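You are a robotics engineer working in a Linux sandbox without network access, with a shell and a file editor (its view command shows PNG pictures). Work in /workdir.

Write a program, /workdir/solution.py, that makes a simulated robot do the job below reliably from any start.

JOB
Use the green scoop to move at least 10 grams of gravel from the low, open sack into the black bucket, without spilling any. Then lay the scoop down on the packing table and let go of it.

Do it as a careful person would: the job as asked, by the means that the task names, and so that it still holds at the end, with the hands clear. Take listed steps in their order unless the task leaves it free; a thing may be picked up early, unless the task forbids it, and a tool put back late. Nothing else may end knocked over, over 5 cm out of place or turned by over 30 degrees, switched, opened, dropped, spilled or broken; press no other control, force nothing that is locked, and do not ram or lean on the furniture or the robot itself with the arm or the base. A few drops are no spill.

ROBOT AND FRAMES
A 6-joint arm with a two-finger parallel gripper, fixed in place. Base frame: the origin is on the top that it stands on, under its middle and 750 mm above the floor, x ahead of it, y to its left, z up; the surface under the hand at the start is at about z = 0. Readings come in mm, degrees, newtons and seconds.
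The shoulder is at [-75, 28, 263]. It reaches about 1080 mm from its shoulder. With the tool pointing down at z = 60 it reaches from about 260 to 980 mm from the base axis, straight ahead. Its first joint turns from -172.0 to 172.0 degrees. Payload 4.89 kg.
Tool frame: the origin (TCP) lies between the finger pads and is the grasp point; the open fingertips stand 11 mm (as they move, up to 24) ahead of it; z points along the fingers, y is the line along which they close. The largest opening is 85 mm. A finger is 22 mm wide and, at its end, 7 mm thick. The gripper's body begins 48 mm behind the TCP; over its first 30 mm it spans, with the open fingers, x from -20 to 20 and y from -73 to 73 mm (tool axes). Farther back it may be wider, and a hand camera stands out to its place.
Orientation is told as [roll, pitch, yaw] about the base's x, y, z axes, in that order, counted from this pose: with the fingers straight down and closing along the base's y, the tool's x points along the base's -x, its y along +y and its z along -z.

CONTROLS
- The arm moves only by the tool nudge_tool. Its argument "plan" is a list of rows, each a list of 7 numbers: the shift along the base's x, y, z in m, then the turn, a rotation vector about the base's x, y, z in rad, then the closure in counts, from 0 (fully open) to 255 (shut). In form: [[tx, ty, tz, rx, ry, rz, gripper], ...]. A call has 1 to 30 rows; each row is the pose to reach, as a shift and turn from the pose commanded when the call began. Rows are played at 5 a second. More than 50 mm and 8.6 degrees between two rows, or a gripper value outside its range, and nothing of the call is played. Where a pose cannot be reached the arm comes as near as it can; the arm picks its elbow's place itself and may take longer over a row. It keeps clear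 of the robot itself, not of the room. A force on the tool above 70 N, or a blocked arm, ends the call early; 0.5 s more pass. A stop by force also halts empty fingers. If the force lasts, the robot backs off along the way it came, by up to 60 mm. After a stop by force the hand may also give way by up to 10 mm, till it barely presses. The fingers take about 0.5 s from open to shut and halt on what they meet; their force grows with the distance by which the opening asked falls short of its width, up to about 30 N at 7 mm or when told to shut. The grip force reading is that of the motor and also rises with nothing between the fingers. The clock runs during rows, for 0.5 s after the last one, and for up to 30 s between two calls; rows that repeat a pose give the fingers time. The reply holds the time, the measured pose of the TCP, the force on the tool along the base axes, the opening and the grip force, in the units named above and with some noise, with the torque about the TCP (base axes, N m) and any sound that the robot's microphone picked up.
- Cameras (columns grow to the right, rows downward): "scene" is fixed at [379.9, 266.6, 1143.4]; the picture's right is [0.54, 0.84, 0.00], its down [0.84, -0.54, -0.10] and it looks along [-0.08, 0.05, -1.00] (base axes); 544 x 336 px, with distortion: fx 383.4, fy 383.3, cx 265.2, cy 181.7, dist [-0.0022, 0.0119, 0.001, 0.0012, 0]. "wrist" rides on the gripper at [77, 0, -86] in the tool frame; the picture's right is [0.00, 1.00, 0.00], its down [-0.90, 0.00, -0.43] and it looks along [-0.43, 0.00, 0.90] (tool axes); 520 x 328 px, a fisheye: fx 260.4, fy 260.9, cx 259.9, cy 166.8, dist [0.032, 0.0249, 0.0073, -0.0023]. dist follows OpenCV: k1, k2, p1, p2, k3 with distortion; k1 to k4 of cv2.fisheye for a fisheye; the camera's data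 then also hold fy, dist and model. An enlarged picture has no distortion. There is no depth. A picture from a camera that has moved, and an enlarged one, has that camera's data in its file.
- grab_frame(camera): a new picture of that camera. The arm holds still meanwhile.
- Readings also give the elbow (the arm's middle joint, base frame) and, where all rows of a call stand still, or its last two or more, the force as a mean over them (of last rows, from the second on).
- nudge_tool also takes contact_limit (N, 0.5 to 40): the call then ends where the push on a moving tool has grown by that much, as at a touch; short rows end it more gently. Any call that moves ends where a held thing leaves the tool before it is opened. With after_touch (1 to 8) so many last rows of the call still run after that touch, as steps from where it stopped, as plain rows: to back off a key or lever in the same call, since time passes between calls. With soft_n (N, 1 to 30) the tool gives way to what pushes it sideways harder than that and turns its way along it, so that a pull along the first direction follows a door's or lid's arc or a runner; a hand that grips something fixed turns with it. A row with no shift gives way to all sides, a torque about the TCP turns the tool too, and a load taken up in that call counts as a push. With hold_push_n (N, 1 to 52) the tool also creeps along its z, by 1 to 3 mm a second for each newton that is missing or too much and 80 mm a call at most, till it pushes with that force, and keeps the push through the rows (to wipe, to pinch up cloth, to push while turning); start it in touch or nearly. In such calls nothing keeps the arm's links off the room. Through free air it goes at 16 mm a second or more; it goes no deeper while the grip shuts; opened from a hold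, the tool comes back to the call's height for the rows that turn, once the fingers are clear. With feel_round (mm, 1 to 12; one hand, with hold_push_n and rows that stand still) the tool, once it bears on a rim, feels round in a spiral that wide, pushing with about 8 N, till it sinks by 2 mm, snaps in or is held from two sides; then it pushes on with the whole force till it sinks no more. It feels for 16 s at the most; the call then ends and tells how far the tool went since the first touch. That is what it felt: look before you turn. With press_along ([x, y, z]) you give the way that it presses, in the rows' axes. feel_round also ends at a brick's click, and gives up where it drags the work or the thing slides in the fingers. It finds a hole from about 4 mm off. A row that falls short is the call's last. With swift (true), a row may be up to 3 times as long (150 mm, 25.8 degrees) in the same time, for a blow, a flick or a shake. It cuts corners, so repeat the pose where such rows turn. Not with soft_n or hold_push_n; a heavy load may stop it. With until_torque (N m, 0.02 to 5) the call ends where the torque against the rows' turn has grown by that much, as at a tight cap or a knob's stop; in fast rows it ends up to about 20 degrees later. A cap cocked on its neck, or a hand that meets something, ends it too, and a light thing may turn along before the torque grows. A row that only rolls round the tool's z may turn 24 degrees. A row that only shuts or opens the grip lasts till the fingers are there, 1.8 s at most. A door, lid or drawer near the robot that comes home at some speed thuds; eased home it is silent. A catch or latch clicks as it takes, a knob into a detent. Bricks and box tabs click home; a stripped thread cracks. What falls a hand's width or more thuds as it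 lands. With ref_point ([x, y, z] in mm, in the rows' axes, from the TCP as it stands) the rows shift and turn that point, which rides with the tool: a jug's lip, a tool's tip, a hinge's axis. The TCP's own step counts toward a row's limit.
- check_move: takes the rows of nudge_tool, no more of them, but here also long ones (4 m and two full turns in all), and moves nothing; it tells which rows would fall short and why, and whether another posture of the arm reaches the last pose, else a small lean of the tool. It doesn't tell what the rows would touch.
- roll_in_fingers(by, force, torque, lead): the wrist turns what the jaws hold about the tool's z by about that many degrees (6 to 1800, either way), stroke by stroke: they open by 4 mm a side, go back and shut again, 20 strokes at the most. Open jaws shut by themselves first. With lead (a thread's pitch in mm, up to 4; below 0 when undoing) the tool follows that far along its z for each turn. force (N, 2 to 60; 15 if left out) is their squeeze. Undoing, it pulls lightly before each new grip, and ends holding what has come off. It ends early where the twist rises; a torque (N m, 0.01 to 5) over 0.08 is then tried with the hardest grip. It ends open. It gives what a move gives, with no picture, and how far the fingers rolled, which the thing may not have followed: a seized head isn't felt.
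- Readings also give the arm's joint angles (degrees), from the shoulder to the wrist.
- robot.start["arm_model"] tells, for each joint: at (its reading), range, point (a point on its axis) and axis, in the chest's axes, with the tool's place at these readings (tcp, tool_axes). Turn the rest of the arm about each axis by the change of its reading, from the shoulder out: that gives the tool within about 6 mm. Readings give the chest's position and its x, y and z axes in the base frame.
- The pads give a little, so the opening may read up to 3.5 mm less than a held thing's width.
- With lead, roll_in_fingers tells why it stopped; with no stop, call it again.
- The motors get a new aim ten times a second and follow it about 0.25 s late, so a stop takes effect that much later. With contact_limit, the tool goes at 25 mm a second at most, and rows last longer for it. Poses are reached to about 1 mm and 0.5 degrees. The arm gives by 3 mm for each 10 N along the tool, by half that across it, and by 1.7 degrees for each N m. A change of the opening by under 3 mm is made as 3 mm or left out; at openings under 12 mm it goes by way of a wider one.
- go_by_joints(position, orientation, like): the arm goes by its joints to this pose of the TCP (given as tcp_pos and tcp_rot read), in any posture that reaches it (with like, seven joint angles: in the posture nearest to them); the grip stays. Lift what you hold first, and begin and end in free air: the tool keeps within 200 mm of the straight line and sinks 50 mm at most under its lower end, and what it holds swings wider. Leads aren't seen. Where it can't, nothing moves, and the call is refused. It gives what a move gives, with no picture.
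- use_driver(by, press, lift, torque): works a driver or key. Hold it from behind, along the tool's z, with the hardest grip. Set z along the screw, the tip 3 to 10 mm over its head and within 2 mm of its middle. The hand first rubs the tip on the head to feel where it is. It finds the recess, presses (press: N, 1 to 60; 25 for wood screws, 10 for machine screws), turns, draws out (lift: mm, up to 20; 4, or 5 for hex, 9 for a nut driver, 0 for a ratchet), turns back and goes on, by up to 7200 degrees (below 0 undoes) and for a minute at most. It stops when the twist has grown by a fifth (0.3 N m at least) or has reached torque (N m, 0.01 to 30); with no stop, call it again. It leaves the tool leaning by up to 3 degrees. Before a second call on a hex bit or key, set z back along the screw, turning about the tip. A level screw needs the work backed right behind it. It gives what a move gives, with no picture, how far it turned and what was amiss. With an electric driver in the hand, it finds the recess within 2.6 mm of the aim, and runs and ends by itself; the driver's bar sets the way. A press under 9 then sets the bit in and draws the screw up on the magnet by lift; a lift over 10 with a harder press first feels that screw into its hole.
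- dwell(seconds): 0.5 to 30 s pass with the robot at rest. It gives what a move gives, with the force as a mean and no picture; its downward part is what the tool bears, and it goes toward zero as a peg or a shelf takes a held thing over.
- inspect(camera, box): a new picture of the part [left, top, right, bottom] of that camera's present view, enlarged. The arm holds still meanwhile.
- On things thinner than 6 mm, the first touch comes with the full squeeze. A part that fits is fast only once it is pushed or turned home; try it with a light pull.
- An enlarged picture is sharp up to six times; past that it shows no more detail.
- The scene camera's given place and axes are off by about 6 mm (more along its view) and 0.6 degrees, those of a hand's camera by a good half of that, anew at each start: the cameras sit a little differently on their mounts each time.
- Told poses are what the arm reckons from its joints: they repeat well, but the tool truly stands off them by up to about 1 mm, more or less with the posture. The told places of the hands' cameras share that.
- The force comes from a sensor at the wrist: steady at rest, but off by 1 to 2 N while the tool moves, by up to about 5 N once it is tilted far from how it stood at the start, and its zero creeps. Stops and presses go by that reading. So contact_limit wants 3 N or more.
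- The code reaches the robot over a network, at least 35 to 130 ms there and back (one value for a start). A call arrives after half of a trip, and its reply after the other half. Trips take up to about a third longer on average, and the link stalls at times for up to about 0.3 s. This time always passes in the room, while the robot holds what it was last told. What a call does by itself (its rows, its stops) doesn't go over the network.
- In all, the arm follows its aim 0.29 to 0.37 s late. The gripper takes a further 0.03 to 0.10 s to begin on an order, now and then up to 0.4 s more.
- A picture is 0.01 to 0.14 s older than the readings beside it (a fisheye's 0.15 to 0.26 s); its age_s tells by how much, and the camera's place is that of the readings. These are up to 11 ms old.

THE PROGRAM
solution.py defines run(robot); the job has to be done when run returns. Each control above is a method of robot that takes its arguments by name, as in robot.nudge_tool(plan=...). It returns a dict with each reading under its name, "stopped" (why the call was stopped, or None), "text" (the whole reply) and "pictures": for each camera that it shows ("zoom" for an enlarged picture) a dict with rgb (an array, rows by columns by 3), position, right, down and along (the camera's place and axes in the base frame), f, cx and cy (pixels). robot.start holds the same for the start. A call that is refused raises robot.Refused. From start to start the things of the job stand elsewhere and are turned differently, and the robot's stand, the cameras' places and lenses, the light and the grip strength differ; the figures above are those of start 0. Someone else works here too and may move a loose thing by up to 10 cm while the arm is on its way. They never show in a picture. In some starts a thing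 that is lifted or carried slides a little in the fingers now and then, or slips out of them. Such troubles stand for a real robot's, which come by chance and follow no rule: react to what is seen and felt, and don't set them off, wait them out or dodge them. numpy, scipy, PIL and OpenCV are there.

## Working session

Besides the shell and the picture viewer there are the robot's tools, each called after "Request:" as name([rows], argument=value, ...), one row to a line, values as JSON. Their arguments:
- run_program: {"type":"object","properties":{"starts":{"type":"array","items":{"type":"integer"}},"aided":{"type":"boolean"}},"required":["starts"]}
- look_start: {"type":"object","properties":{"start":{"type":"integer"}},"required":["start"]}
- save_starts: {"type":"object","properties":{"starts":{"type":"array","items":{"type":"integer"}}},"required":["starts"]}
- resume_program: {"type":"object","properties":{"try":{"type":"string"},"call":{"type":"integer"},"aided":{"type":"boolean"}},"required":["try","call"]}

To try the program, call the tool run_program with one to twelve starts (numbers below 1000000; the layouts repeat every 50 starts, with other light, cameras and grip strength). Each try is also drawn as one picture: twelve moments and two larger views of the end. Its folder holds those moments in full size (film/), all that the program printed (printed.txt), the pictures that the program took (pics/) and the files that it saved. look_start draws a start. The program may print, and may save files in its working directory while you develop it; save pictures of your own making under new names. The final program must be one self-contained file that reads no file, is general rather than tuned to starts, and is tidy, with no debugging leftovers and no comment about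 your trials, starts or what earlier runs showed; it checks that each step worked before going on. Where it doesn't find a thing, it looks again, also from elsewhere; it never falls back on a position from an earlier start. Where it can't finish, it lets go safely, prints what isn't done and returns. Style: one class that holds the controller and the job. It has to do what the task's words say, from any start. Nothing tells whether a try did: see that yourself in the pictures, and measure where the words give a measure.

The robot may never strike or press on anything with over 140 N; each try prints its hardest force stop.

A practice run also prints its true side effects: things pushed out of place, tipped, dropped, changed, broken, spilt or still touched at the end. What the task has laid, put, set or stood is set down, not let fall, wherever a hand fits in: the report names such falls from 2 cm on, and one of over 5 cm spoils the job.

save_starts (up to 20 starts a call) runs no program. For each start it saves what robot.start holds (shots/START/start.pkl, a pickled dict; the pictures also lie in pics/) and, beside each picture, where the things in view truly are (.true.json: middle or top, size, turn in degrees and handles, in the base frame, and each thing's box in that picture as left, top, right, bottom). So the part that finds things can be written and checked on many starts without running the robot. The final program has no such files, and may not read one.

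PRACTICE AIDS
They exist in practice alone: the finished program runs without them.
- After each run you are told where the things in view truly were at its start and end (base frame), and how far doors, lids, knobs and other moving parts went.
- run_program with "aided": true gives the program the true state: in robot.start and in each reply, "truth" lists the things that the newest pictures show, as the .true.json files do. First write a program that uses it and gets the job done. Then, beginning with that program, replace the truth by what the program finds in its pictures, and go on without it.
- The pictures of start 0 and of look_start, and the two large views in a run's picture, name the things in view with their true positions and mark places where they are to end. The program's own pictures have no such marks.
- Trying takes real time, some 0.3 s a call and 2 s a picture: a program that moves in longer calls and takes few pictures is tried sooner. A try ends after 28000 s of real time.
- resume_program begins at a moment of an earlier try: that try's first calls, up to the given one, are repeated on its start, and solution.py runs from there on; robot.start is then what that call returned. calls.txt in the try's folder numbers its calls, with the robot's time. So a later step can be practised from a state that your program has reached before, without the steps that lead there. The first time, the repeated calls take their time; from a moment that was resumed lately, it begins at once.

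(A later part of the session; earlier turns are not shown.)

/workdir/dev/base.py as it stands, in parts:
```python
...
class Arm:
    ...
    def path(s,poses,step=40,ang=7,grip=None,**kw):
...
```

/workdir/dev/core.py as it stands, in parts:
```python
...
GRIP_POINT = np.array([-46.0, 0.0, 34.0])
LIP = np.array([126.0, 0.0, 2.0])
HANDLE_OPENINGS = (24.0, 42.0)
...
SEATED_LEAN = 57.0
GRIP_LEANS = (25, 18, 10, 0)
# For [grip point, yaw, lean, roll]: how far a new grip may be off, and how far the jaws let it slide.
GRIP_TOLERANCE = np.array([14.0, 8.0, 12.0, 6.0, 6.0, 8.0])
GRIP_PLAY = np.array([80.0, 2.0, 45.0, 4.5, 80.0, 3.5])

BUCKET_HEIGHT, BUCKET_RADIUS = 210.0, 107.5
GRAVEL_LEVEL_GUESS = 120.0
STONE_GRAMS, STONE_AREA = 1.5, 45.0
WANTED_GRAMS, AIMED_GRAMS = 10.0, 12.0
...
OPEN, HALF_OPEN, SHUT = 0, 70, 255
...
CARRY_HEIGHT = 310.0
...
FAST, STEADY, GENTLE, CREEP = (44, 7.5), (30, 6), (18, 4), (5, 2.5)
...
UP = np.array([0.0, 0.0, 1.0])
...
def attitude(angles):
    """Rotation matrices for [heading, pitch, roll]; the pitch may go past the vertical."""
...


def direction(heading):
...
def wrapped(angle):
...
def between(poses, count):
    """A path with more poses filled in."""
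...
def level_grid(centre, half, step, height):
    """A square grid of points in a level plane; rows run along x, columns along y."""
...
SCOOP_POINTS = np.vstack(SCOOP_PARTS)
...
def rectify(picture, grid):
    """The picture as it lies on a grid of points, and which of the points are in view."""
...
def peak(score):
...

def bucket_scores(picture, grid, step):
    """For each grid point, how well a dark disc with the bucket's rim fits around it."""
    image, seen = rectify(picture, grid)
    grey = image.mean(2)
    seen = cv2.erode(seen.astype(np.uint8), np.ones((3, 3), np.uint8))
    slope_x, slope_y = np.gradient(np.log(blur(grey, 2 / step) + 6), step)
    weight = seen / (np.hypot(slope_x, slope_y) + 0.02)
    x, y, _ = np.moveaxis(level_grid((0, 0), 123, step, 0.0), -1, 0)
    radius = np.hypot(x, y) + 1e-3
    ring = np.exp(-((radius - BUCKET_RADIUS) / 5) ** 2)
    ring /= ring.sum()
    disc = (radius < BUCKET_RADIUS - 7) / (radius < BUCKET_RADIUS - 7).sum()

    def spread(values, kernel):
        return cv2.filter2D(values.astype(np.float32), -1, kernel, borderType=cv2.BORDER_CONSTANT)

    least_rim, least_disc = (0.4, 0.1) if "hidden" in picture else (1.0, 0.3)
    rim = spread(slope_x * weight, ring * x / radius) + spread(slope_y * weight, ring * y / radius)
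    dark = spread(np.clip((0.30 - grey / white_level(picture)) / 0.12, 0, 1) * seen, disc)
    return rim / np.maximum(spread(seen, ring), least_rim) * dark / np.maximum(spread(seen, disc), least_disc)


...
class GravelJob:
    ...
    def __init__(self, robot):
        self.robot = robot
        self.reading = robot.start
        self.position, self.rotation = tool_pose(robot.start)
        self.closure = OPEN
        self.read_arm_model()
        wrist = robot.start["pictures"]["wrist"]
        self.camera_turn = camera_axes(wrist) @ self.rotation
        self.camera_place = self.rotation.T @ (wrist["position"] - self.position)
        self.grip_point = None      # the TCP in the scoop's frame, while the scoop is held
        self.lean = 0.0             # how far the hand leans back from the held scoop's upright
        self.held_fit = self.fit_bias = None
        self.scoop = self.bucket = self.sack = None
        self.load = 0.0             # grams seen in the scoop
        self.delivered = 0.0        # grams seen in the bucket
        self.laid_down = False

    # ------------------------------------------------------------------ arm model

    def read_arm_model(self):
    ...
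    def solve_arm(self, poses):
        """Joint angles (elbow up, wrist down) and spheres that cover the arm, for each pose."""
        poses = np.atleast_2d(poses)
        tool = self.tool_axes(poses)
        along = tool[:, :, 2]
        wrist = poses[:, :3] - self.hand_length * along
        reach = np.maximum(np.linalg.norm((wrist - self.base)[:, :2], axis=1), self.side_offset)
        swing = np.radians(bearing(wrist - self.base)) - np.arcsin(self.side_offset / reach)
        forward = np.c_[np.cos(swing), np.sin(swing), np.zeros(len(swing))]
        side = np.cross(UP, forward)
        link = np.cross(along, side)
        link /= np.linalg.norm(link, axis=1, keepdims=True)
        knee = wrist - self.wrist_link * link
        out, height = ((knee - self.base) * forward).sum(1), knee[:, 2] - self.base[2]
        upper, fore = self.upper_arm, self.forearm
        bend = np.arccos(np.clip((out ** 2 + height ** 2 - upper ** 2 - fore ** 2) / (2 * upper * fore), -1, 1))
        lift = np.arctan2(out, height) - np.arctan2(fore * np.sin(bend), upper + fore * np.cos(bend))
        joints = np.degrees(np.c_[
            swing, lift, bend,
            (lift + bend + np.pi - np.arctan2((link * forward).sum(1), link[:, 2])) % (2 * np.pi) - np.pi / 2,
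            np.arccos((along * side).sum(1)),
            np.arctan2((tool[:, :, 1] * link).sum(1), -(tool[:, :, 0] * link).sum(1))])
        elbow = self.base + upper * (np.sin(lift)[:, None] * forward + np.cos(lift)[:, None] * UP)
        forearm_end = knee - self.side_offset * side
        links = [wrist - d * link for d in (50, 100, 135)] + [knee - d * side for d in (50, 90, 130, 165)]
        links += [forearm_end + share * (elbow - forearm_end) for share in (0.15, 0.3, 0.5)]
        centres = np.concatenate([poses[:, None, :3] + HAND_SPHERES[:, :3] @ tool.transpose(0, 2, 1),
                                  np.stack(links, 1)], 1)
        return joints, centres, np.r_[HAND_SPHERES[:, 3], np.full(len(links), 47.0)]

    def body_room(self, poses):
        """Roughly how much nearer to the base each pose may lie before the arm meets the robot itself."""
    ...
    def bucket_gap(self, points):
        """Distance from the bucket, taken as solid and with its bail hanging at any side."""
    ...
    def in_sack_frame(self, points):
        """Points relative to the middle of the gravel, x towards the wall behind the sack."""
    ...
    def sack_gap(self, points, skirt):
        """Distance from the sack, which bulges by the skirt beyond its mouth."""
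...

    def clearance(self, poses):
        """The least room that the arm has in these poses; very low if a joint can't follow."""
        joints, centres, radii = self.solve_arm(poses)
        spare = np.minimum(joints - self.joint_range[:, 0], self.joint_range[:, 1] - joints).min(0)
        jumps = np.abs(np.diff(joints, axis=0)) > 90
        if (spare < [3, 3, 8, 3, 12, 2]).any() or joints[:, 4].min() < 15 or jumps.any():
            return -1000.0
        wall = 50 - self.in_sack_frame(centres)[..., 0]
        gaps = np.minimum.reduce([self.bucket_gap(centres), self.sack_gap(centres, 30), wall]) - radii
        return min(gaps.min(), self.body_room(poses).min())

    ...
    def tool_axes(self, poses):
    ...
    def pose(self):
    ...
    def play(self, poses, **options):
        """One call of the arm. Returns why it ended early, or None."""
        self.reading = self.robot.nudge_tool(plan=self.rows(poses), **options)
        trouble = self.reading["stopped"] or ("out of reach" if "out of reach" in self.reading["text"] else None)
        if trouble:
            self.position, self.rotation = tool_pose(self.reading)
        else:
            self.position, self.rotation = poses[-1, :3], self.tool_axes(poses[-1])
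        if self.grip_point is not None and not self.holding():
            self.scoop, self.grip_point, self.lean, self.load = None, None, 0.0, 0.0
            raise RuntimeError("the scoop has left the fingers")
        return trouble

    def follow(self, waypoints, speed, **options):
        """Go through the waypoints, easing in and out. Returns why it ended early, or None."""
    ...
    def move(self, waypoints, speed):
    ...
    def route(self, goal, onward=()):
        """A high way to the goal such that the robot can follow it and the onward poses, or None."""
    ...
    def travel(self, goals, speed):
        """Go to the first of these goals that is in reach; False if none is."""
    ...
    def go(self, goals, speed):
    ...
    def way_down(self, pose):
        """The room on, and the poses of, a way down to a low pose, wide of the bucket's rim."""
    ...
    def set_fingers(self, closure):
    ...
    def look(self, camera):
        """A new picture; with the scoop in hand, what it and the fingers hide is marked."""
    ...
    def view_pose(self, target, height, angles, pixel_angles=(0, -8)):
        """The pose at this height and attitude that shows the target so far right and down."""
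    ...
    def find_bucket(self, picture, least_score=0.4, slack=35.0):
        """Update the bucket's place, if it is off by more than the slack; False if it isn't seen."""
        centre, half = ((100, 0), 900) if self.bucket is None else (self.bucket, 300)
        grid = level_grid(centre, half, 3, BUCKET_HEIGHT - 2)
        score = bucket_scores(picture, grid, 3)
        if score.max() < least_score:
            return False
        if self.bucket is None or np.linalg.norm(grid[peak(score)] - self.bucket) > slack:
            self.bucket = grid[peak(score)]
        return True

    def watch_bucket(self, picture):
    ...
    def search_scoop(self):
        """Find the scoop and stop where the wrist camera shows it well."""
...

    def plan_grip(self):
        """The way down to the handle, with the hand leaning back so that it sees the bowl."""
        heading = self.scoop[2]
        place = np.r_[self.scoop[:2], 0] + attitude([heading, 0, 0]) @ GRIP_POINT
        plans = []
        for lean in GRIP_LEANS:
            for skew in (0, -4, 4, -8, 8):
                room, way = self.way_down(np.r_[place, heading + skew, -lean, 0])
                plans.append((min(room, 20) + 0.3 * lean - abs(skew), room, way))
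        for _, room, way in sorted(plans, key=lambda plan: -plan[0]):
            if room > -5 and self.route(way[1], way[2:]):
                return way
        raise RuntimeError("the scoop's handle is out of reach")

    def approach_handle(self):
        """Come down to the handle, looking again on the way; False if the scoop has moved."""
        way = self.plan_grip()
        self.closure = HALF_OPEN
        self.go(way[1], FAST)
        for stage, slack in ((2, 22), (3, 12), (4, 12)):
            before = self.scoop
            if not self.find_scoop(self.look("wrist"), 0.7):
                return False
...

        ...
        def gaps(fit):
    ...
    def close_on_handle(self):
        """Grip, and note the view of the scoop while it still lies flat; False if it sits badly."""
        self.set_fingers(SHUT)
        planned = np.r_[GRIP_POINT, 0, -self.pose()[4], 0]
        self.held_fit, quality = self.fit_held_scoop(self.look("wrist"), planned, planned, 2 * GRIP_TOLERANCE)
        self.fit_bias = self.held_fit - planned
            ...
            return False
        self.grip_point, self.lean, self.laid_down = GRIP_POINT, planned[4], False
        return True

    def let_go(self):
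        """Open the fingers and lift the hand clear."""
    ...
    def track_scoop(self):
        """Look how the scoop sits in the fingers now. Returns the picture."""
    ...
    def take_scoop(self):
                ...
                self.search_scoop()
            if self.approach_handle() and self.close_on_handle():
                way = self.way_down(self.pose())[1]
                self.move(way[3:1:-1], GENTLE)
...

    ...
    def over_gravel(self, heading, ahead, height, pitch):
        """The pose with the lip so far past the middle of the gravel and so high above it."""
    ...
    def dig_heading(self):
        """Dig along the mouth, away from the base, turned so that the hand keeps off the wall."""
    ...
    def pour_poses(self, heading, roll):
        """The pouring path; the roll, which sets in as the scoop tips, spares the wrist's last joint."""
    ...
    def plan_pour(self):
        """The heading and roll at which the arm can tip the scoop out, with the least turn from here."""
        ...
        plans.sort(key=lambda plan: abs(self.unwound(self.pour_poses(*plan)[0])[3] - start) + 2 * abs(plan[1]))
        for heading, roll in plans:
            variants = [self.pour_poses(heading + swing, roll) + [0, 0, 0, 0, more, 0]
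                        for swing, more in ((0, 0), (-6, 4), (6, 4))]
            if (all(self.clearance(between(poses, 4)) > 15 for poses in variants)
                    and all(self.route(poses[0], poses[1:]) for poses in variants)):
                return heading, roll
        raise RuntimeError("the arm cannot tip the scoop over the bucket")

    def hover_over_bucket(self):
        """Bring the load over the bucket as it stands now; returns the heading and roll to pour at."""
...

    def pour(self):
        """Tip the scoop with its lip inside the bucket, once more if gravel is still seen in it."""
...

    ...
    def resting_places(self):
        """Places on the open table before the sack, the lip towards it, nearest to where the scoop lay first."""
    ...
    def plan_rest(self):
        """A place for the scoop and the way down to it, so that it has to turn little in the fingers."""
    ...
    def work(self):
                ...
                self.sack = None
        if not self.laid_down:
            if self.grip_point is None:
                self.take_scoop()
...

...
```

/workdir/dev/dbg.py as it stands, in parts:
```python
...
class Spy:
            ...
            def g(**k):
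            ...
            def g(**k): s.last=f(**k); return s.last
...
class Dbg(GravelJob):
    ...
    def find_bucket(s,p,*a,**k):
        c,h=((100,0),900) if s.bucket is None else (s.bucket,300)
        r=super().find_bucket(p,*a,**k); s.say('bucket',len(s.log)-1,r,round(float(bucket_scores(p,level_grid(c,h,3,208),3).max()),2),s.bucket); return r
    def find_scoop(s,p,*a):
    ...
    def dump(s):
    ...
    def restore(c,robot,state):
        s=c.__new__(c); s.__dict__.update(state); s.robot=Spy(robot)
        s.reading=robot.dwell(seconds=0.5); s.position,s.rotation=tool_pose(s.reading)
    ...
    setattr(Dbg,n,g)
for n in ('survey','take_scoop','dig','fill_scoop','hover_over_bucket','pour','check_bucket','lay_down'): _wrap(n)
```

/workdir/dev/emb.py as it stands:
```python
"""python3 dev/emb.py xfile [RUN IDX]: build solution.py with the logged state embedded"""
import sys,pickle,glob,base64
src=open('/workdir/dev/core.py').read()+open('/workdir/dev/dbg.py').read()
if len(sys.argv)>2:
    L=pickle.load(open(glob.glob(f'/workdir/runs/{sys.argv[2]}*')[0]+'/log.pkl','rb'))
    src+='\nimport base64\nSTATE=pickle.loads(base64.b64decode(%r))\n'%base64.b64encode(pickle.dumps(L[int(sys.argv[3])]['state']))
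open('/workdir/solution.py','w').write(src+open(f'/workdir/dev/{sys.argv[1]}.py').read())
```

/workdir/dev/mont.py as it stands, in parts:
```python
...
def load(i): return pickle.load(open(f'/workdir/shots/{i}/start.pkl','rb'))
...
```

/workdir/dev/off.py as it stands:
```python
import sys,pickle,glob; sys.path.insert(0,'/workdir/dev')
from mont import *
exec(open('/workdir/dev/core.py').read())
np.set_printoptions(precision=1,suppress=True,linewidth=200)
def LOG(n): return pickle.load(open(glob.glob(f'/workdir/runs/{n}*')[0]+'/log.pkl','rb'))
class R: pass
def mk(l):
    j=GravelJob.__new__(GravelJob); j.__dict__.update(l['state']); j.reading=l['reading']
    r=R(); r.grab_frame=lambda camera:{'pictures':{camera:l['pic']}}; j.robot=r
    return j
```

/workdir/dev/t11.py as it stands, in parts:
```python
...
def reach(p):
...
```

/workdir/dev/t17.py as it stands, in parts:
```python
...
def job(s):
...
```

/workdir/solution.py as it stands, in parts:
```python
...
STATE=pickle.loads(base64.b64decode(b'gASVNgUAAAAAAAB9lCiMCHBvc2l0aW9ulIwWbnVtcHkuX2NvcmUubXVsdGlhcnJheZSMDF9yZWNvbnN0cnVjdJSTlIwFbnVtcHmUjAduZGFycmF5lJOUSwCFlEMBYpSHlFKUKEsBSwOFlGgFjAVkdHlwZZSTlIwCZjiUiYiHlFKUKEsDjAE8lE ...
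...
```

```bash
cd /workdir; python3 - <<'E'
s=open('dev/core.py').read()
def rep(a,b,n=1):
    global s
    assert s.count(a)==n,(a,s.count(a))
    s=s.replace(a,b)
rep("GRIP_TOLERANCE = np.array([14.0, 8.0, 12.0, 6.0, 6.0, 8.0])","GRIP_TOLERANCE = np.array([16.0, 12.0, 22.0, 8.0, 9.0, 9.0])")
rep('''BUCKET_HEIGHT, BUCKET_RADIUS = 210.0, 107.5
''','''BUCKET_HEIGHT, BUCKET_RADIUS = 210.0, 107.5
FARTHEST_SHIFT = 150
''')
rep('''def bucket_scores(picture, grid, step):
    """For each grid point, how well a dark disc with the bucket's rim fits around it."""
    image, seen = rectify(picture, grid)
''','''def locate_bucket(picture, centre, reach):
    """Where, within reach of a point, a dark disc with the bucket's rim fits best: (place, score)."""
    step, margin = 3, 123
    grid = level_grid(centre, reach + margin, step, BUCKET_HEIGHT - 2)
    image, seen = rectify(picture, grid)
''')
rep("level_grid((0, 0), 123, step, 0.0)","level_grid((0, 0), margin, step, 0.0)")
rep('''    return rim / np.maximum(spread(seen, ring), least_rim) * dark / np.maximum(spread(seen, disc), least_disc)
''','''    score = rim / np.maximum(spread(seen, ring), least_rim) * dark / np.maximum(spread(seen, disc), least_disc)
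    best = peak(score * (np.linalg.norm(grid[..., :2] - centre[:2], axis=2) <= reach))
    return grid[best], score[best]
''')
rep('''        centre, half = ((100, 0), 900) if self.bucket is None else (self.bucket, 300)
        grid = level_grid(centre, half, 3, BUCKET_HEIGHT - 2)
        score = bucket_scores(picture, grid, 3)
        if score.max() < least_score:
            return False
        if self.bucket is None or np.linalg.norm(grid[peak(score)] - self.bucket) > slack:
            self.bucket = grid[peak(score)]
        return True
''','''        centre, reach = (self.base, 810) if self.bucket is None else (self.bucket, FARTHEST_SHIFT)
        place, score = locate_bucket(picture, centre, reach)
        if score < least_score:
            return False
        if self.bucket is None or np.linalg.norm(place - self.bucket) > slack:
            self.bucket = place
        return True
''')
a=s.index("    def hover_over_bucket(self):"); b=s.index("    def pour(self):")
s=s[:a]+'''    def sight_bucket(self, heading):
        """Measure the bucket anew, with the scoop held level beside it."""
        views = [self.view_pose(self.bucket, CARRY_HEIGHT + 40, [heading, 0, 0], (across, 0)) for across in (-38, 38)]
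        for view in sorted(views, key=lambda view: np.linalg.norm(view[:3] - self.sack["centre"])):
            self.travel(view, GENTLE)
            if self.find_bucket(self.track_scoop(), 0.3, 20) or self.find_bucket(self.look("scene")):
                return
        raise RuntimeError("the bucket is no longer to be seen")

    def hover_over_bucket(self):
        """Bring the load over the bucket as it stands now; returns the heading and roll to pour at."""
        confirmed = False
        for _ in range(4):
            heading, roll = self.plan_pour()
            level = self.pour_poses(heading, roll)[0]
            self.go(level, GENTLE)
            self.track_scoop()
            self.move(self.pour_poses(heading, roll)[1:2], GENTLE)
            # The scoop hides most of the bucket from here, so a doubt is settled from the side.
            place, score = locate_bucket(self.track_scoop(), self.bucket, FARTHEST_SHIFT)
            if confirmed or (score > 0.15 and np.linalg.norm(place - self.bucket) < 30):
                return heading, roll
            self.move([level], GENTLE)
            expected = self.bucket
            self.sight_bucket(heading)
            confirmed = self.bucket is expected
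        raise RuntimeError("the bucket was not found below the scoop")

'''+s[b:]
rep("for share in (0.15, 0.3, 0.5)]","for share in (-0.06, 0.15, 0.3, 0.5)]")
rep('''GRIP_LEANS = (25, 18, 10, 0)
''','''GRIP_LEANS = (25, 18, 10, 0)
# An upright hand may grip this much higher to keep the forearm off the bucket.
GRIP_RISE = 6
''')
rep('''        for lean in GRIP_LEANS:
            for skew in (0, -4, 4, -8, 8):
                room, way = self.way_down(np.r_[place, heading + skew, -lean, 0])
                plans.append((min(room, 20) + 0.3 * lean - abs(skew), room, way))
''','''        for lean, rise in [(lean, 0) for lean in GRIP_LEANS] + [(0, GRIP_RISE)]:
            for skew in (0, -4, 4, -8, 8):
                room, way = self.way_down(np.r_[place + rise * UP, heading + skew, -lean, 0])
                merit = min(room, 16) + 3 * min(room, 4) + 0.3 * lean - abs(skew) - 1.5 * rise
                plans.append((merit, room, way))
''')
rep('''        planned = np.r_[GRIP_POINT, 0, -self.pose()[4], 0]
''','''        planned = np.r_[GRIP_POINT[:2], self.position[2], 0, -self.pose()[4], 0]
''')
rep("self.grip_point, self.lean, self.laid_down = GRIP_POINT, planned[4], False","self.grip_point, self.lean, self.laid_down = planned[:3], planned[4], False")
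rep('''        self.laid_down = False

    # ---''','''        self.laid_down = False
        self.load_lost = False

    # ---''')
rep('''            self.scoop, self.grip_point, self.lean, self.load = None, None, 0.0, 0.0
            raise RuntimeError("the scoop has left the fingers")
        return trouble
''','''            self.scoop, self.grip_point, self.lean = None, None, 0.0
            self.forfeit_load()
            raise RuntimeError("the scoop has left the fingers")
        return trouble

    def forfeit_load(self):
        """Note that whatever was in the scoop has not gone into the bucket."""
        self.load_lost |= self.load >= STONE_GRAMS
        self.load = 0.0
''')
rep('''            self.load = 0.0
            raise RuntimeError("the scoop has slid to''','''            self.forfeit_load()
            raise RuntimeError("the scoop has slid to''')
rep('''        self.load = 0.0
        self.let_go()
''','''        self.forfeit_load()
        self.let_go()
''')
rep('''        if not self.laid_down:
            print("Not done: the scoop''','''        if self.load_lost:
            print("Not done: a load did not reach the bucket and may have been spilt.")
        if not self.laid_down:
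            print("Not done: the scoop''')
open('dev/core.py','w').write(s)
d=open('dev/dbg.py').read()
d=d.replace('''        c,h=((100,0),900) if s.bucket is None else (s.bucket,300)
''','''        c,h=(s.base,810) if s.bucket is None else (s.bucket,150)
''').replace("round(float(bucket_scores(p,level_grid(c,h,3,208),3).max()),2)","round(float(locate_bucket(p,c,h)[1]),2)")
d=d.replace("s=c.__new__(c); s.__dict__.update(state)","s=c.__new__(c); s.load_lost=False; s.__dict__.update(state)")
d=d.replace("'hover_over_bucket','pour'","'sight_bucket','hover_over_bucket','pour'")
open('dev/dbg.py','w').write(d)
E
sed -i 's/bucket_scores(l\[.pic.\],level_grid(l\[.state.\]\[.bucket.\],150,3,208),3).max()/locate_bucket(l["pic"],l["state"]["bucket"],150)[1]/' dev/t34.py
cat dev/lay.py | head -30; cat dev/t17.py
cat > dev/t35.py <<'E'
exec(open('/workdir/dev/off.py').read())
H=pickle.load(open('/workdir/dev/hov.pkl','rb'))
r=[]
for name,i,l,tb in H:
    b=l['state']['bucket']; p,s=locate_bucket(l['pic'],b,150); r.append((round(float(s),2),round(np.linalg.norm(p-b)),name[9:]))
r.sort(); print(r[:6]); print(max(x[1] for x in r))
E
python3 dev/t35.py
```

```text
from off import *
import json
def layout(s):
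    T={}
    for f in glob.glob(f'/workdir/shots/{s}/pics/*.true.json'):
        d=json.load(open(f)); d=d if isinstance(d,list) else d.get('things',d)
        for t in d: T[t['name']]=t
    return T
if __name__=='__main__':
    print(layout(3)['plastic scoop'])
    for s in range(40):
        T=layout(s); k=T['open gravel sack']; back=k['yaw']+90; R=attitude([back,0,0])
        loc=lambda n:((np.array(T[n]['centre'])-k['centre'])@R)[:2].round().astype(int)
        print(s,'back',back,'base',((np.array([60,0,0])-k['centre'])@R)[:2].round().astype(int),'scoop',loc('plastic scoop'),int(wrapped(T['plastic scoop']['yaw']-back)),'bucket',loc('bucket'))
from lay import *
import time
class Fake:
    Refused=KeyError
    def __init__(s,st): s.start=st
    def check_move(s,plan): return {'text':'ok'}
def job(s):
    st=pickle.load(open(f'/workdir/shots/{s}/start.pkl','rb')); j=GravelJob(Fake(st)); T=layout(s); k=T['open gravel sack']; back=k['yaw']+90
    j.sack={'centre':np.r_[np.array(k['centre'])[:2]+15*direction(back)[:2],120],'back':back,'half':np.array([100,150.])}
    j.bucket=np.r_[T['bucket']['centre'][:2],208]; j.scoop=np.r_[T['plastic scoop']['centre'][:2],T['plastic scoop']['yaw']]
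    return j
if __name__=='__main__':
  for s in range(40):
    j=job(s); t=time.time()
    try:
        way=j.plan_grip(); room=j.way_down(way[-1])[0]; o=f'grip lean {-way[-1,4]:.0f} skew {wrapped(way[-1,3]-j.scoop[2]):.0f} room {room:.0f} push {np.linalg.norm(way[:3,:2]-way[-1,:2],axis=1).round()}'
        j.grip_point=GRIP_POINT; j.lean=-way[-1,4]; p=way[-1].copy(); p[4]=0; r,w=j.way_down(p); o+=f' lift room {r:.0f} top {w[0,:3].round()}'
    except RuntimeError as e: o=str(e)
    t1=time.time()-t; t=time.time()
    j.grip_point=GRIP_POINT; j.lean=50.
    place,way=j.plan_rest(); o+=f' | rest {j.in_sack_frame(np.r_[place[:2],0])[:2].round()} hand {way[-1,4]-j.lean:.0f}'
    print(s,o,f'{t1:.1f} {time.time()-t:.1f}')
[(0.19, 4, '1007'), (0.24, 7, '76'), (0.25, 0, '1006'), (0.25, 7, '26'), (0.27, 9, '1014'), (0.27, 11, '1011')]
17
```

```bash
cd /workdir/dev; cat > t36.py <<'E'
from t17 import *
rng=np.random.default_rng(0); out=[]
for s in range(40):
    j=job(s)
    try:
        way=j.plan_grip(); room=j.way_down(way[-1])[0]; o=f'{s}:L{-way[-1,4]:.0f} s{wrapped(way[-1,3]-j.scoop[2]):.0f} z{way[-1,2]:.0f} r{room:.0f}'
    except RuntimeError as e: o=f'{s}:{e}'
    j.grip_point=np.array([-47,0,29.]); j.lean=48.
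    h=j.dig_heading(); p=j.over_gravel(h,20,165,0); j.position,j.rotation=p[:3],j.tool_axes(p)
    ph,roll=j.plan_pour(); place,way=j.plan_rest()
    out.append(o+f' d{h:.0f} p{ph:.0f}/{roll} h{way[-1,4]-j.lean:.0f}')
print(' | '.join(out))
E
python3 t36.py
```

```text
Traceback (most recent call last):
  File "/workdir/dev/t36.py", line 10, in <module>
    ph,roll=j.plan_pour(); place,way=j.plan_rest()
            ~~~~~~~~~~~^^
  File "<string>", line 998, in plan_pour
RuntimeError: the arm cannot tip the scoop over the bucket
```

```bash
cd /workdir/dev; cat > t37.py <<'E'
from t17 import *
import collections
for s in range(40):
    j=job(s); res=[]
    for gp,lean in (((-47,0,29.),48.),((-46,0,34.),57.),((-46,0,27.),42.),((-70,0,40.),70.)):
        j.grip_point=np.array(gp); j.lean=lean
        h=j.dig_heading(); p=j.over_gravel(h,20,165,0); j.position,j.rotation=p[:3],j.tool_axes(p)
        ok=[]
        for heading in np.arange(-180,180,6):
            for roll in (0,12,-12,22,-22):
                variants = [j.pour_poses(heading + swing, roll) + [0, 0, 0, 0, more, 0] for swing, more in ((0, 0), (-6, 4), (6, 4))]
                if all(j.clearance(between(p,4))>15 for p in variants): ok.append((int(heading),roll))
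        res.append(len(ok))
    if min(res)<6: print(s,j.bucket[:2],j.sack['centre'][:2].round(),res)
E
python3 t37.py
```

```text
0 [206. 353.] [581. 464.] [0, 0, 0, 7]
4 [267. 291.] [581. 413.] [1, 7, 0, 17]
```

```bash
cd /workdir/dev; cat > t38.py <<'E'
from t17 import *
print(sorted({tuple(np.round(job(s).bucket[:2]-job(s).sack['centre'][:2]+[581,463]).astype(int).tolist()) for s in range(40)}))
def parts(j,poses):
    joints, centres, radii = j.solve_arm(poses)
    spare = np.minimum(joints - j.joint_range[:, 0], j.joint_range[:, 1] - joints).min(0)
    wall = 50 - j.in_sack_frame(centres)[..., 0]
    b=(j.bucket_gap(centres)-radii); k=(j.sack_gap(centres,30)-radii)
    return f"spare {spare.round()} j5min {joints[:,4].min():.0f} jump {(np.abs(np.diff(joints,axis=0))>90).any()} bucket {b.min():.0f}@{b.min(0).argmin()} sack {k.min():.0f} wall {(wall-radii).min():.0f} body {j.body_room(poses).min():.0f}"
j=job(0); j.grip_point=np.array([-47,0,29.]); j.lean=48.
print(j.joint_range.T)
for heading in np.arange(-180,180,20):
    print(heading,parts(j,between(j.pour_poses(heading,0),4)))
E
python3 t38.py; ls -d ../runs/*_start0 ../runs/*_start50 2>/dev/null; grep "DONE hover" ../runs/01[78]_start0/trace.txt | cut -c1-170
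```

```text
[(206, 352), (244, 333), (258, 326), (261, 323), (265, 332), (266, 363), (267, 341), (274, 333), (283, 574), (300, 309), (300, 310)]
[[-170.  -95.    2.  -66. -170. -175.]
 [ 170.  112.  164.  273.  170.  175.]]
-180 spare [ 71.  77.  27. 129.   3.  43.] j5min 72 jump False bucket 54@12 sack 188 wall 51 body -19
-160 spare [ 72.  72.  10.  50.   5. 130.] j5min 79 jump False bucket 54@12 sack 184 wall 51 body -56
-140 spare [ 90.  62.  -5. -14.  41. 163.] j5min 87 jump True bucket 54@12 sack 190 wall 77 body -125
-120 spare [117. -27. -16. 119.  75. 130.] j5min 37 jump False bucket 54@12 sack 205 wall 133 body -578
-100 spare [94. 16.  9. 68. 67. -1.] j5min 35 jump False bucket 54@12 sack 230 wall 212 body -237
-80 spare [100.  49.  15. 109.  58.   5.] j5min 37 jump False bucket 54@12 sack 234 wall 300 body -30
-60 spare [ 92.  67.  30. 119.  50.   5.] j5min 43 jump False bucket 54@12 sack 179 wall 198 body -15
-40 spare [ 85.  76.  41. 116.  43.   3.] j5min 50 jump False bucket 54@12 sack 124 wall 101 body -4
-20 spare [ 79.  78.  45. 111.  36.   1.] j5min 58 jump False bucket 54@12 sack 92 wall 34 body -10
0 spare [ 76.  73.  32. 105.  32.  -1.] j5min 67 jump False bucket 54@12 sack 86 wall -13 body -45
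20 spare [78. 63. 18. 99. 35. -3.] j5min 77 jump False bucket 54@12 sack 92 wall -15 body -125
40 spare [98. 45.  5. 94. 57. -4.] j5min 86 jump False bucket 54@12 sack 112 wall 19 body -248
60 spare [117.   0.   9.  92.  73.  -4.] j5min 53 jump False bucket 54@12 sack 151 wall 88 body -348
80 spare [107.  14.  20.  85.  63.  -2.] j5min 57 jump False bucket 54@12 sack 207 wall 182 body -252
100 spare [99. 45. 22. 97. 52.  0.] j5min 53 jump False bucket 54@12 sack 233 wall 286 body -47
120 spare [ 90.  65.  30. 103.  41.   3.] j5min 55 jump False bucket 54@12 sack 206 wall 216 body -20
140 spare [ 82.  75.  41. 112.  29.   8.] j5min 59 jump False bucket 54@12 sack 190 wall 128 body -5
160 spare [ 76.  79.  40. 125.  16.  16.] j5min 65 jump False bucket 54@12 sack 184 wall 71 body -2
../runs/004_start0
../runs/005_start0
../runs/006_start0
../runs/007_start0
../runs/012_start0
../runs/013_start0
../runs/014_start0
../runs/015_start0grep: ../runs/01[78]_start0/trace.txt: No such file or directory
```

```bash
cd /workdir; python3 - <<'E'
s=open('dev/core.py').read()
def rep(a,b,n=1):
    global s
    assert s.count(a)==n,(a,s.count(a))
    s=s.replace(a,b)
rep('''    def clearance(self, poses):
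''','''    def clearance(self, poses, body_slack=0.0):
''')
rep("return min(gaps.min(), self.body_room(poses).min())","return min(gaps.min(), self.body_room(poses).min() + body_slack)")
rep('''        for heading, roll in plans:
            variants = [self.pour_poses(heading + swing, roll) + [0, 0, 0, 0, more, 0]
                        for swing, more in ((0, 0), (-6, 4), (6, 4))]
            if (all(self.clearance(between(poses, 4)) > 15 for poses in variants)
                    and all(self.route(poses[0], poses[1:]) for poses in variants)):
                return heading, roll
''','''        for body_slack, spare in ((0, 6), (25, 6), (50, 3), (100, 0)):
            for heading, roll in plans:
                variants = [self.pour_poses(heading + swing * spare, roll) + [0, 0, 0, 0, more * spare, 0]
                            for swing, more in ((0, 0), (-1, 0.7), (1, 0.7))]
                if (all(self.clearance(between(poses, 4), body_slack) > 15 for poses in variants)
                        and all(self.route(poses[0], poses[1:]) for poses in variants)):
                    return heading, roll
''')
open('dev/core.py','w').write(s)
E
cd dev; python3 t36.py; cat > t39.py <<'E'
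from t17 import *
rng=np.random.default_rng(0); bad=[]; n=0
for s in range(40):
    j=job(s); s0=j.scoop.copy()
    for k in range(6):
        a=rng.uniform(0,360); j.scoop=s0+np.r_[rng.uniform(40,100)*direction(np.float64(a))[:2],rng.uniform(-20,20)]
        pts=SCOOP_POINTS@attitude([j.scoop[2],0,0]).T+np.r_[j.scoop[:2],0]
        if j.bucket_gap(pts).min()<8 or j.sack_gap(pts,50).min()<5 or pts[:,0].min()<-120: continue
        n+=1
        try: j.plan_grip()
        except RuntimeError:
            place=np.r_[j.scoop[:2],0]+attitude([j.scoop[2],0,0])@GRIP_POINT; p=np.r_[place,j.scoop[2],0,0]
            _,c,r=j.solve_arm(p); g=j.bucket_gap(c)[0]-r
            bad.append(f'{s} {j.scoop.round()} body {j.body_room(p)[0]:.0f} bucket {g.min():.0f}@{g.argmin()} clr {j.clearance(p):.0f}')
print(n,len(bad)); print('\n'.join(bad))
E
python3 t39.py
```

```text
0:L25 s-8 z34 r9 d65 p149/0 h-44 | 1:L-0 s0 z40 r3 d70 p100/12 h-44 | 2:L-0 s0 z40 r3 d65 p95/12 h-44 | 3:L25 s0 z34 r152 d70 p100/12 h-44 | 4:L25 s0 z34 r8 d65 p101/12 h-44 | 5:L25 s-4 z34 r17 d70 p100/12 h-44 | 6:L25 s0 z34 r172 d70 p100/12 h-44 | 7:L-0 s0 z40 r5 d65 p101/12 h-44 | 8:L25 s0 z34 r28 d70 p100/12 h-44 | 9:L25 s0 z34 r43 d70 p100/12 h-44 | 10:L18 s8 z34 r2 d70 p100/12 h-44 | 11:L25 s0 z34 r44 d70 p100/12 h-44 | 12:L25 s-8 z34 r17 d70 p100/12 h-44 | 13:L25 s0 z34 r137 d70 p100/12 h-44 | 14:L25 s0 z34 r60 d70 p100/12 h-44 | 15:L25 s0 z34 r28 d70 p100/12 h-44 | 16:L-0 s0 z34 r25 d70 p100/12 h-44 | 17:L-0 s0 z40 r3 d70 p100/12 h-44 | 18:L-0 s0 z34 r20 d70 p100/12 h-44 | 19:L-0 s0 z34 r25 d70 p100/12 h-44 | 20:L25 s0 z34 r28 d70 p100/12 h-44 | 21:L25 s0 z34 r113 d70 p100/12 h-44 | 22:L-0 s0 z40 r4 d70 p100/12 h-44 | 23:L18 s0 z34 r4 d65 p101/12 h-44 | 24:L25 s0 z34 r24 d70 p100/12 h-44 | 25:L25 s0 z34 r94 d65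 p95/12 h-44 | 26:L10 s0 z34 r17 d65 p113/12 h-44 | 27:L25 s0 z34 r28 d65 p101/12 h-44 | 28:L25 s0 z34 r139 d65 p107/12 h-44 | 29:L-0 s0 z40 r2 d65 p149/12 h-44 | 30:L25 s0 z34 r8 d70 p100/12 h-44 | 31:L25 s0 z34 r39 d65 p95/12 h-44 | 32:L25 s0 z34 r4 d70 p100/12 h-44 | 33:L25 s0 z34 r188 d70 p100/12 h-44 | 34:L25 s0 z34 r11 d70 p100/12 h-44 | 35:L-0 s8 z40 r4 d65 p95/12 h-44 | 36:L25 s0 z34 r48 d65 p95/12 h-44 | 37:L25 s0 z34 r38 d20 p50/12 h-44 | 38:L-0 s0 z34 r16 d70 p100/12 h-44 | 39:L25 s0 z34 r28 d65 p95/12 h-44
220 17
15 [ 34. 339.  72.] body 8 bucket 75@20 clr -1000
16 [116. 339. 106.] body 13 bucket 7@8 clr -1000
16 [102. 327.  75.] body -9 bucket 48@8 clr -1000
16 [ 24. 300. 106.] body -41 bucket 101@4 clr -1000
18 [100. 319.  69.] body -17 bucket 54@8 clr -1000
18 [ 92. 320.  75.] body -17 bucket 58@8 clr -1000
18 [169. 357.  82.] body 41 bucket -27@8 clr -27
18 [169. 382.  97.] body 73 bucket -37@8 clr -37
18 [138. 304.  71.] body -27 bucket 19@8 clr -1000
19 [ 71. 283. 115.] body -57 bucket 56@8 clr -1000
19 [136. 384. 114.] body 72 bucket -16@8 clr -16
19 [136. 325. 101.] body 1 bucket -6@8 clr -1000
23 [237. 515. 169.] body 291 bucket -30@8 clr -30
38 [135. 386. 109.] body 72 bucket -11@8 clr -11
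38 [168. 278. 100.] body -36 bucket -19@8 clr -1000
38 [155. 287.  91.] body -38 bucket -5@8 clr -1000
38 [110. 284. 119.] body -43 bucket 15@8 clr -1000
```

```bash
cd /workdir/dev; cat > t40.py <<'E'
from t17 import *
import os
out=[]
for run in sorted(glob.glob('/workdir/runs/0[12]*_*')):
    if not os.path.exists(run+'/log.pkl'): continue
    try: L=pickle.load(open(run+'/log.pkl','rb'))
    except Exception: continue
    s=int(run.split('start')[1]); P=[]
    for l in L:
        if l['state'].get('grip_point') is not None or l['reading']['opening']<45: break
        for t in l.get('truth') or []:
            if t['name']=='plastic scoop':
                p=np.r_[t['centre'][:2],t['yaw']]
                if not P or np.linalg.norm(p[:2]-P[-1][:2])>8: P.append(p)
    if len(P)>1 and s not in [o[0] for o in out]:
        j=job(s%50); pts=SCOOP_POINTS@attitude([P[-1][2],0,0]).T+np.r_[P[-1][:2],0]
        out.append((s,f'{s}:{P[0][:2].astype(int)}'+''.join(f'>{(b-a).astype(int)}' for a,b in zip(P,P[1:]))+f' gap {j.bucket_gap(pts).min():.0f}'))
print(len(out)); print('\n'.join(o[1] for o in out))
E
python3 t40.py
```

```text
21
0:[116 569]>[-65 -21   1] gap 71
3:[ 59 570]>[-80  19   5] gap 234
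2:[ 60 545]>[15 91  3] gap 143
11:[ 53 442]>[-10 -98  -3] gap 149
13:[100 561]>[-56 -37   1] gap 225
4:[ 27 443]>[57 -9  3] gap 112
15:[ 60 425]>[-73 -17  -3] gap 178
25:[ 41 581]>[-40 -45   4]>[-16 -19   0] gap 154
30:[110 479]>[-61  42   3] gap 223
35:[100 592]>[-79  36  -3] gap 250
36:[245 621]>[-58 -31  -1] gap 137
115:[ 60 425]>[-85  37  -2] gap 221
124:[ 70 532]>[-36 -89   4] gap 191
54:[ 27 443]>[77 53  3] gap 121
74:[ 70 532]>[-70 -28  -3] gap 252
1001:[145 567]>[-85 -15  -5] gap 208
1002:[ 60 545]>[35 51  3] gap 99
1003:[ 59 570]>[ 43 -64  -2] gap 98
1005:[ 59 564]>[-60  27  -6] gap 279
1006:[119 561]>[-34 -42   2] gap 123
1014:[ 41 544]>[ 30 -47   3]>[ 12 -18   2] gap 137
```

```bash
cd /workdir; python3 - <<'E'
s=open('dev/core.py').read()
def rep(a,b,n=1):
    global s
    assert s.count(a)==n,(a,s.count(a))
    s=s.replace(a,b)
a=s.index("    def plan_grip(self):"); b=s.index("        self.closure = HALF_OPEN\n        self.go(way[1], FAST)\n        for stage")
s=s[:a]+'''    def on_scoop(self, point):
        """Where a point of the lying scoop is."""
        return np.r_[self.scoop[:2], 0] + attitude([self.scoop[2], 0, 0]) @ point

    def best_way_down(self, choices):
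        """The way to the best of these (pose, bonus) by its bonus and room; None if none is in reach."""
        plans = [(*self.way_down(pose), bonus) for pose, bonus in choices]
        for room, way, _ in sorted(plans, key=lambda plan: -min(plan[0], 16) - 3 * min(plan[0], 4) - plan[2]):
            if room > -5 and self.route(way[1], way[2:]):
                return way
        return None

    def plan_grip(self):
        """The way down to the handle, with the hand leaning back so that it sees the bowl."""
        grips = [(lean, 0) for lean in GRIP_LEANS] + [(0, GRIP_RISE)]
        return self.best_way_down([(np.r_[self.on_scoop(GRIP_POINT + rise * UP), self.scoop[2] + skew, -lean, 0],
                                    0.3 * lean - abs(skew) - 1.5 * rise)
                                   for lean, rise in grips for skew in (0, -4, 4, -8, 8)])

    def slide_into_open(self):
        """Pinch a wall of the bowl and slide the scoop away from the base and the bucket."""
        way = self.best_way_down([(np.r_[self.on_scoop(WALL_POINT * [1, side, 1]), self.scoop[2] + turn, pitch, 0],
                                   -0.2 * abs(pitch))
                                  for side in (1, -1) for turn in (0, 180) for pitch in (0, 20, -20, 35, -35)])
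        if way is None:
            raise RuntimeError("the scoop is out of reach")
        goal = max(self.resting_places(), key=lambda place: min(np.linalg.norm(place[:2] - self.bucket[:2]),
                                                                np.linalg.norm(place[:2] - self.base[:2]) - 200))
        shift = goal[:2] - self.scoop[:2]
        shift *= 120 / max(np.linalg.norm(shift), 120)
        self.closure, self.scoop = HALF_OPEN, None
        self.go(way[1], FAST)
        if not self.follow(way[2:], GENTLE, contact_limit=12):
            self.set_fingers(SHUT)
            self.follow([way[-1] + np.r_[shift, 0, 0, 0, 0]], GENTLE, contact_limit=12)

    def approach_handle(self, way):
        """Come down to the handle, looking again on the way; False if the scoop has moved."""
'''+s[b:]
rep('''            if self.approach_handle() and self.close_on_handle():
''','''            way = self.plan_grip()
            if way is None:
                self.slide_into_open()
            elif self.approach_handle(way) and self.close_on_handle():
''')
rep('''LIP = np.array''','''WALL_POINT = np.array([45.0, 40.0, 46.0])
LIP = np.array''')
rep('''        heading = self.scoop[2]
        low = np.r_[np.r_[self.scoop[:2], 0] + attitude([heading, 0, 0]) @ GRIP_POINT, heading, self.lean, 0]
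''','''        low = np.r_[self.on_scoop(GRIP_POINT), self.scoop[2], self.lean, 0]
''')
open('dev/core.py','w').write(s)
d=open('dev/dbg.py').read()
d=d.replace("'sight_bucket',","'sight_bucket','slide_into_open',")
open('dev/dbg.py','w').write(d)
E
cd dev; cat > t39.py <<'E'
from t17 import *
rng=np.random.default_rng(1); bad=[]; n=0; need=0
for s in range(40):
    j=job(s); s0=j.scoop.copy()
    for k in range(10):
        a=rng.uniform(0,360); j.scoop=s0+np.r_[rng.uniform(40,100)*direction(np.float64(a))[:2],rng.uniform(-20,20)]
        pts=SCOOP_POINTS@attitude([j.scoop[2],0,0]).T+np.r_[j.scoop[:2],0]
        if j.bucket_gap(pts).min()<8 or j.sack_gap(pts,50).min()<5 or pts[:,0].min()<-120: continue
        n+=1
        if j.plan_grip() is None:
            need+=1; p0=j.scoop.copy(); moves=[]
            j.go=lambda *a:None; j.set_fingers=lambda *a:None; j.follow=lambda w,*a,**k:moves.append(np.array(w))
            try: j.slide_into_open()
            except RuntimeError as e: bad.append(f'{s} {p0.round()} {e}'); continue
            a,b=moves[0][-1],moves[1][-1]; j.scoop=p0+np.r_[(b-a)[:2],0]
            c=j.clearance(between([a,b],8))
            if j.plan_grip() is None or c<-2: bad.append(f'{s} {p0.round()} -> {j.scoop.round()} grip {j.plan_grip() is not None} drag clr {c:.0f}')
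print(n,need,len(bad)); print('\n'.join(bad))
E
python3 t39.py
```

```text
360 20 2
16 [126. 332.  78.] -> [102. 450.  78.] grip True drag clr -1000
18 [137. 307.  71.] -> [110. 424.  71.] grip True drag clr -1000
```

```bash
cd /workdir; cat > dev/x8.py <<'E'
def run(robot):
    j=Dbg.restore(robot,STATE)
    j.search_scoop(); print(j.scoop)
    j.resting_places=lambda:[np.array([105.,315,0])]
    j.slide_into_open(); j.let_go(); del j.resting_places
    j.search_scoop(); print('placed',j.scoop,j.plan_grip() is None)
    try: j.run()
    finally: j.dump(); print([l[:50] for l in j.lines if l.startswith('DONE')],j.delivered)
E
python3 dev/show.py 021_start18 | cut -c1-150; head -16 runs/021_start18/calls.txt | tr '\n' ';'; python3 dev/emb.py x8 021_start18 5; grep -n "" runs/024_start1007/calls.txt | sed -n 50,62p | tr '\n' ';'
```

```text
0:survey:s 1:survey:w 2:survey:w 3:survey:w 4:survey:w 5:take_scoop:s 6:take_scoop:w 7:take_scoop:w 8:take_scoop:w 9:take_scoop:w 10:take_scoop:w 11:t
1 1.5 s nudge_tool;2 1.6 s grab_frame;3 1.7 s grab_frame;4 2.1 s check_move;5 5.0 s nudge_tool;6 5.1 s grab_frame;7 5.5 s check_move;8 7.9 s nudge_tool;9 8.0 s grab_frame;10 8.1 s check_move;11 9.8 s nudge_tool;12 9.9 s grab_frame;13 10.4 s grab_frame;14 10.7 s check_move;15 14.3 s nudge_tool;16 14.4 s grab_frame;50:50 80.5 s nudge_tool;51:51 80.6 s grab_frame;52:52 80.9 s check_move;53:53 81.0 s check_move;54:54 81.1 s check_move;55:55 81.1 s check_move;56:56 85.3 s nudge_tool;57:57 85.4 s grab_frame;58:58 87.6 s nudge_tool;59:59 87.7 s grab_frame;60:60 89.9 s nudge_tool;61:61 90.0 s check_move;62:62 94.2 s nudge_tool;
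```

Request:
resume_program(try="021_start18", call=12, aided=true)

```text
start 18: the program ran to its end; ended at 216 s after 109 calls; force stops 0; side effects: none; picture: runs/026_start18/film.png
truly, at the start (base frame, mm): plastic scoop middle [120.0, 375.0, 21.0], turned 82.0 degrees; open gravel sack middle [566.0, 464.0, 68.0], turned -90.0 degrees; bucket middle [300.0, 310.0, 105.0], turned -90.0 degrees; packing table top top [294.0, -17.0, 0.0], turned -90.0 degrees; bucket handle middle [194.0, 310.0, 184.0], turned to 93.0 degrees (shut 93.0, open -93.0); right near flap middle [320.0, 786.0, 200.0], turned to 0.1 degrees (shut 90.0, open 0.0); right lower flap middle [366.0, 787.0, 197.0], turned to 0.0 degrees (shut 90.0, open 0.0)
truly, at the end (base frame, mm): plastic scoop middle [125.0, 488.0, 21.0], turned 2.0 degrees; open gravel sack middle [566.0, 464.0, 68.0], turned -90.0 degrees; bucket middle [300.0, 310.0, 105.0], turned -90.0 degrees; packing table top top [294.0, -17.0, 0.0], turned -90.0 degrees; bucket handle middle [194.0, 310.0, 184.0], turned to 93.0 degrees (shut 93.0, open -93.0); right near flap middle [320.0, 786.0, 200.0], turned to 0.1 degrees (shut 90.0, open 0.0); right lower flap middle [366.0, 787.0, 197.0], turned to 0.0 degrees (shut 90.0, open 0.0); tape roll middle [337.0, 694.0, 46.0], turned to -0.0 degrees (shut 0.0, open 360.0); box near wall middle [319.0, 858.0, 200.0], turned to -0.0 degrees (shut 0.0, open 90.0); tape dispenser middle [319.0, 691.0, 27.0], turned -79.0 degrees; twisted tape scrap middle [165.0, 768.0, 3.0], turned -112.0 degrees; right upper flap middle [482.0, 788.0, 200.0], turned to 0.4 degrees (shut 90.0, open 0.0); flat cardboard box middle [423.0, 855.0, 192.0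], turned -91.0 degrees; flat cardboard box middle [420.0, 858.0, 186.0], turned -89.0 degrees; left near flap middle [318.0, 930.0, 200.0], turned to 0.1 degrees (shut 90.0, open 0.0); flat cardboard box middle [415.0, 854.0, 167.0], turned -90.0 degrees
truly, parts that move: bucket handle turns from 93 (shut) to -93 (open) degrees: 93 at the start, 93 to 93 on the way, 93 at the end; right near flap turns from 90 (shut) to 0 (open) degrees: 0.1 at the start, 0.1 to 0.1 on the way, 0.1 at the end; right lower flap turns from 90 (shut) to 0 (open) degrees: 0 at the start, 0 to 0 on the way, 0 at the end; right upper flap turns from 90 (shut) to 0 (open) degrees: 0.4 at the start, 0.4 to 0.4 on the way, 0.4 at the end; right far flap turns from 90 (shut) to 0 (open) degrees: 0 at the start, 0 to 0 on the way, 0 at the end; tape roll turns from 0 (shut) to 360 (open) degrees: -0 at the start, -0 to -0 on the way, -0 at the end; box upper wall turns from 0 (shut) to 90 (open) degrees: 0 at the start, 0 to 0 on the way, 0 at the end; on/off key slides from 0 (shut) to 2 (open) mm: -0 at the start, -0 to -0 on the way, -0 at the end
[121.9 375.6  82. ]
placed [100.7 314.7  78.3] True
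['DONE slide_into_open 35.9 () None load 0.0 deliver', 'DONE slide_into_open 73.2 () None load 0.0 deliver', 'DONE take_scoop 120.4 () None load 0.0 delivered 0', 'DONE dig 154.2 (np.float64(67.20190200514519), 44)', 'DONE fill_scoop 157.9 () True load 48.5 delivered ', 'DONE hover_over_bucket 165.1 () (np.float64(97.201', 'DONE pour 182.9 () 97.20190200514519 load 0.0 deli', 'DONE check_bucket 186.3 (np.float64(97.20190200514', 'DONE lay_down 216.2 () None load 0.0 delivered 85.'] 85.5
```

```bash
cd /workdir; cat > dev/x9.py <<'E'
def run(robot):
    j=Dbg.restore(robot,STATE)
    j.bucket=j.bucket+[65,-60,0]
    try: j.run()
    finally: j.dump(); print('\n'.join(l[:70] for l in j.lines if l.startswith(('DONE','bucket'))),j.delivered)
E
python3 dev/emb.py x9 024_start1007 20
```

```text
(no output)
```

Request:
resume_program(try="024_start1007", call=51, aided=true)

```text
start 1007: the program ran to its end; ended at 155 s after 48 calls; force stops 0; side effects: none; picture: runs/027_start1007/film.png
truly, at the start (base frame, mm): plastic scoop middle [194.0, 576.0, 21.0], turned -3.0 degrees; open gravel sack middle [566.0, 463.0, 68.0], turned -90.0 degrees; bucket middle [266.0, 363.0, 105.0], turned 161.0 degrees; packing table top top [294.0, -18.0, 0.0], turned -90.0 degrees
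truly, at the end (base frame, mm): plastic scoop middle [75.0, 520.0, 21.0], turned 4.0 degrees; open gravel sack middle [566.0, 463.0, 68.0], turned -90.0 degrees; bucket middle [266.0, 363.0, 105.0], turned 161.0 degrees; packing table top top [294.0, -18.0, 0.0], turned -90.0 degrees; bucket handle middle [301.0, 463.0, 184.0], turned to 93.0 degrees (shut 93.0, open -93.0); right near flap middle [320.0, 786.0, 200.0], turned to 0.1 degrees (shut 90.0, open 0.0); right lower flap middle [366.0, 787.0, 197.0], turned to 0.0 degrees (shut 90.0, open 0.0); twisted tape scrap middle [165.0, 768.0, 3.0], turned -112.0 degrees; box near wall middle [319.0, 858.0, 200.0], turned to -0.0 degrees (shut 0.0, open 90.0); tape roll middle [337.0, 694.0, 46.0], turned to -0.0 degrees (shut 0.0, open 360.0); tape dispenser middle [319.0, 691.0, 27.0], turned -79.0 degrees; top flat box middle [365.0, 858.0, 197.0], turned -89.0 degrees; left near flap middle [319.0, 930.0, 200.0], turned to 0.1 degrees (shut 90.0, open 0.0)
truly, parts that move: bucket handle turns from 93 (shut) to -93 (open) degrees: 93 at the start, 93 to 93 on the way, 93 at the end; right near flap turns from 90 (shut) to 0 (open) degrees: 0.1 at the start, 0.1 to 0.1 on the way, 0.1 at the end; right lower flap turns from 90 (shut) to 0 (open) degrees: 0 at the start, 0 to 0 on the way, 0 at the end; right upper flap turns from 90 (shut) to 0 (open) degrees: 0.4 at the start, 0.4 to 0.4 on the way, 0.4 at the end; box near wall turns from 0 (shut) to 90 (open) degrees: -0 at the start, -0 to -0 on the way, -0 at the end; tape roll turns from 0 (shut) to 360 (open) degrees: -0 at the start, -0 to -0 on the way, -0 at the end; left near flap turns from 90 (shut) to 0 (open) degrees: 0.1 at the start, 0.1 to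 0.1 on the way, 0.1 at the end; box upper wall turns from 0 (shut) to 90 (open) degrees: 0 at the start, 0 to 0 on the way, 0 at the end
bucket 2 True 0.33 [270. 375. 208.]
DONE sight_bucket 96.7 (np.float64(92.58492586241624),) None load 27.1
DONE hover_over_bucket 104.1 () (np.float64(98.58492586241624), 12) lo
DONE pour 122.0 () 98.58492586241624 load 0.0 delivered 0.0 lean 45.8 
DONE check_bucket 125.7 (np.float64(98.58492586241624),) None load 0.0
bucket 9 True 0.6 [270. 375. 208.]
bucket 12 False 0.27 [270. 375. 208.]
bucket 13 True 0.61 [270. 375. 208.]
DONE lay_down 154.8 () None load 0.0 delivered 70.5 lean 0.0 scoop [ 7 70.5
```

```bash
cd /workdir; python3 dev/show.py 027_start1007 1,2,4 3
```

```text
(no output)
```

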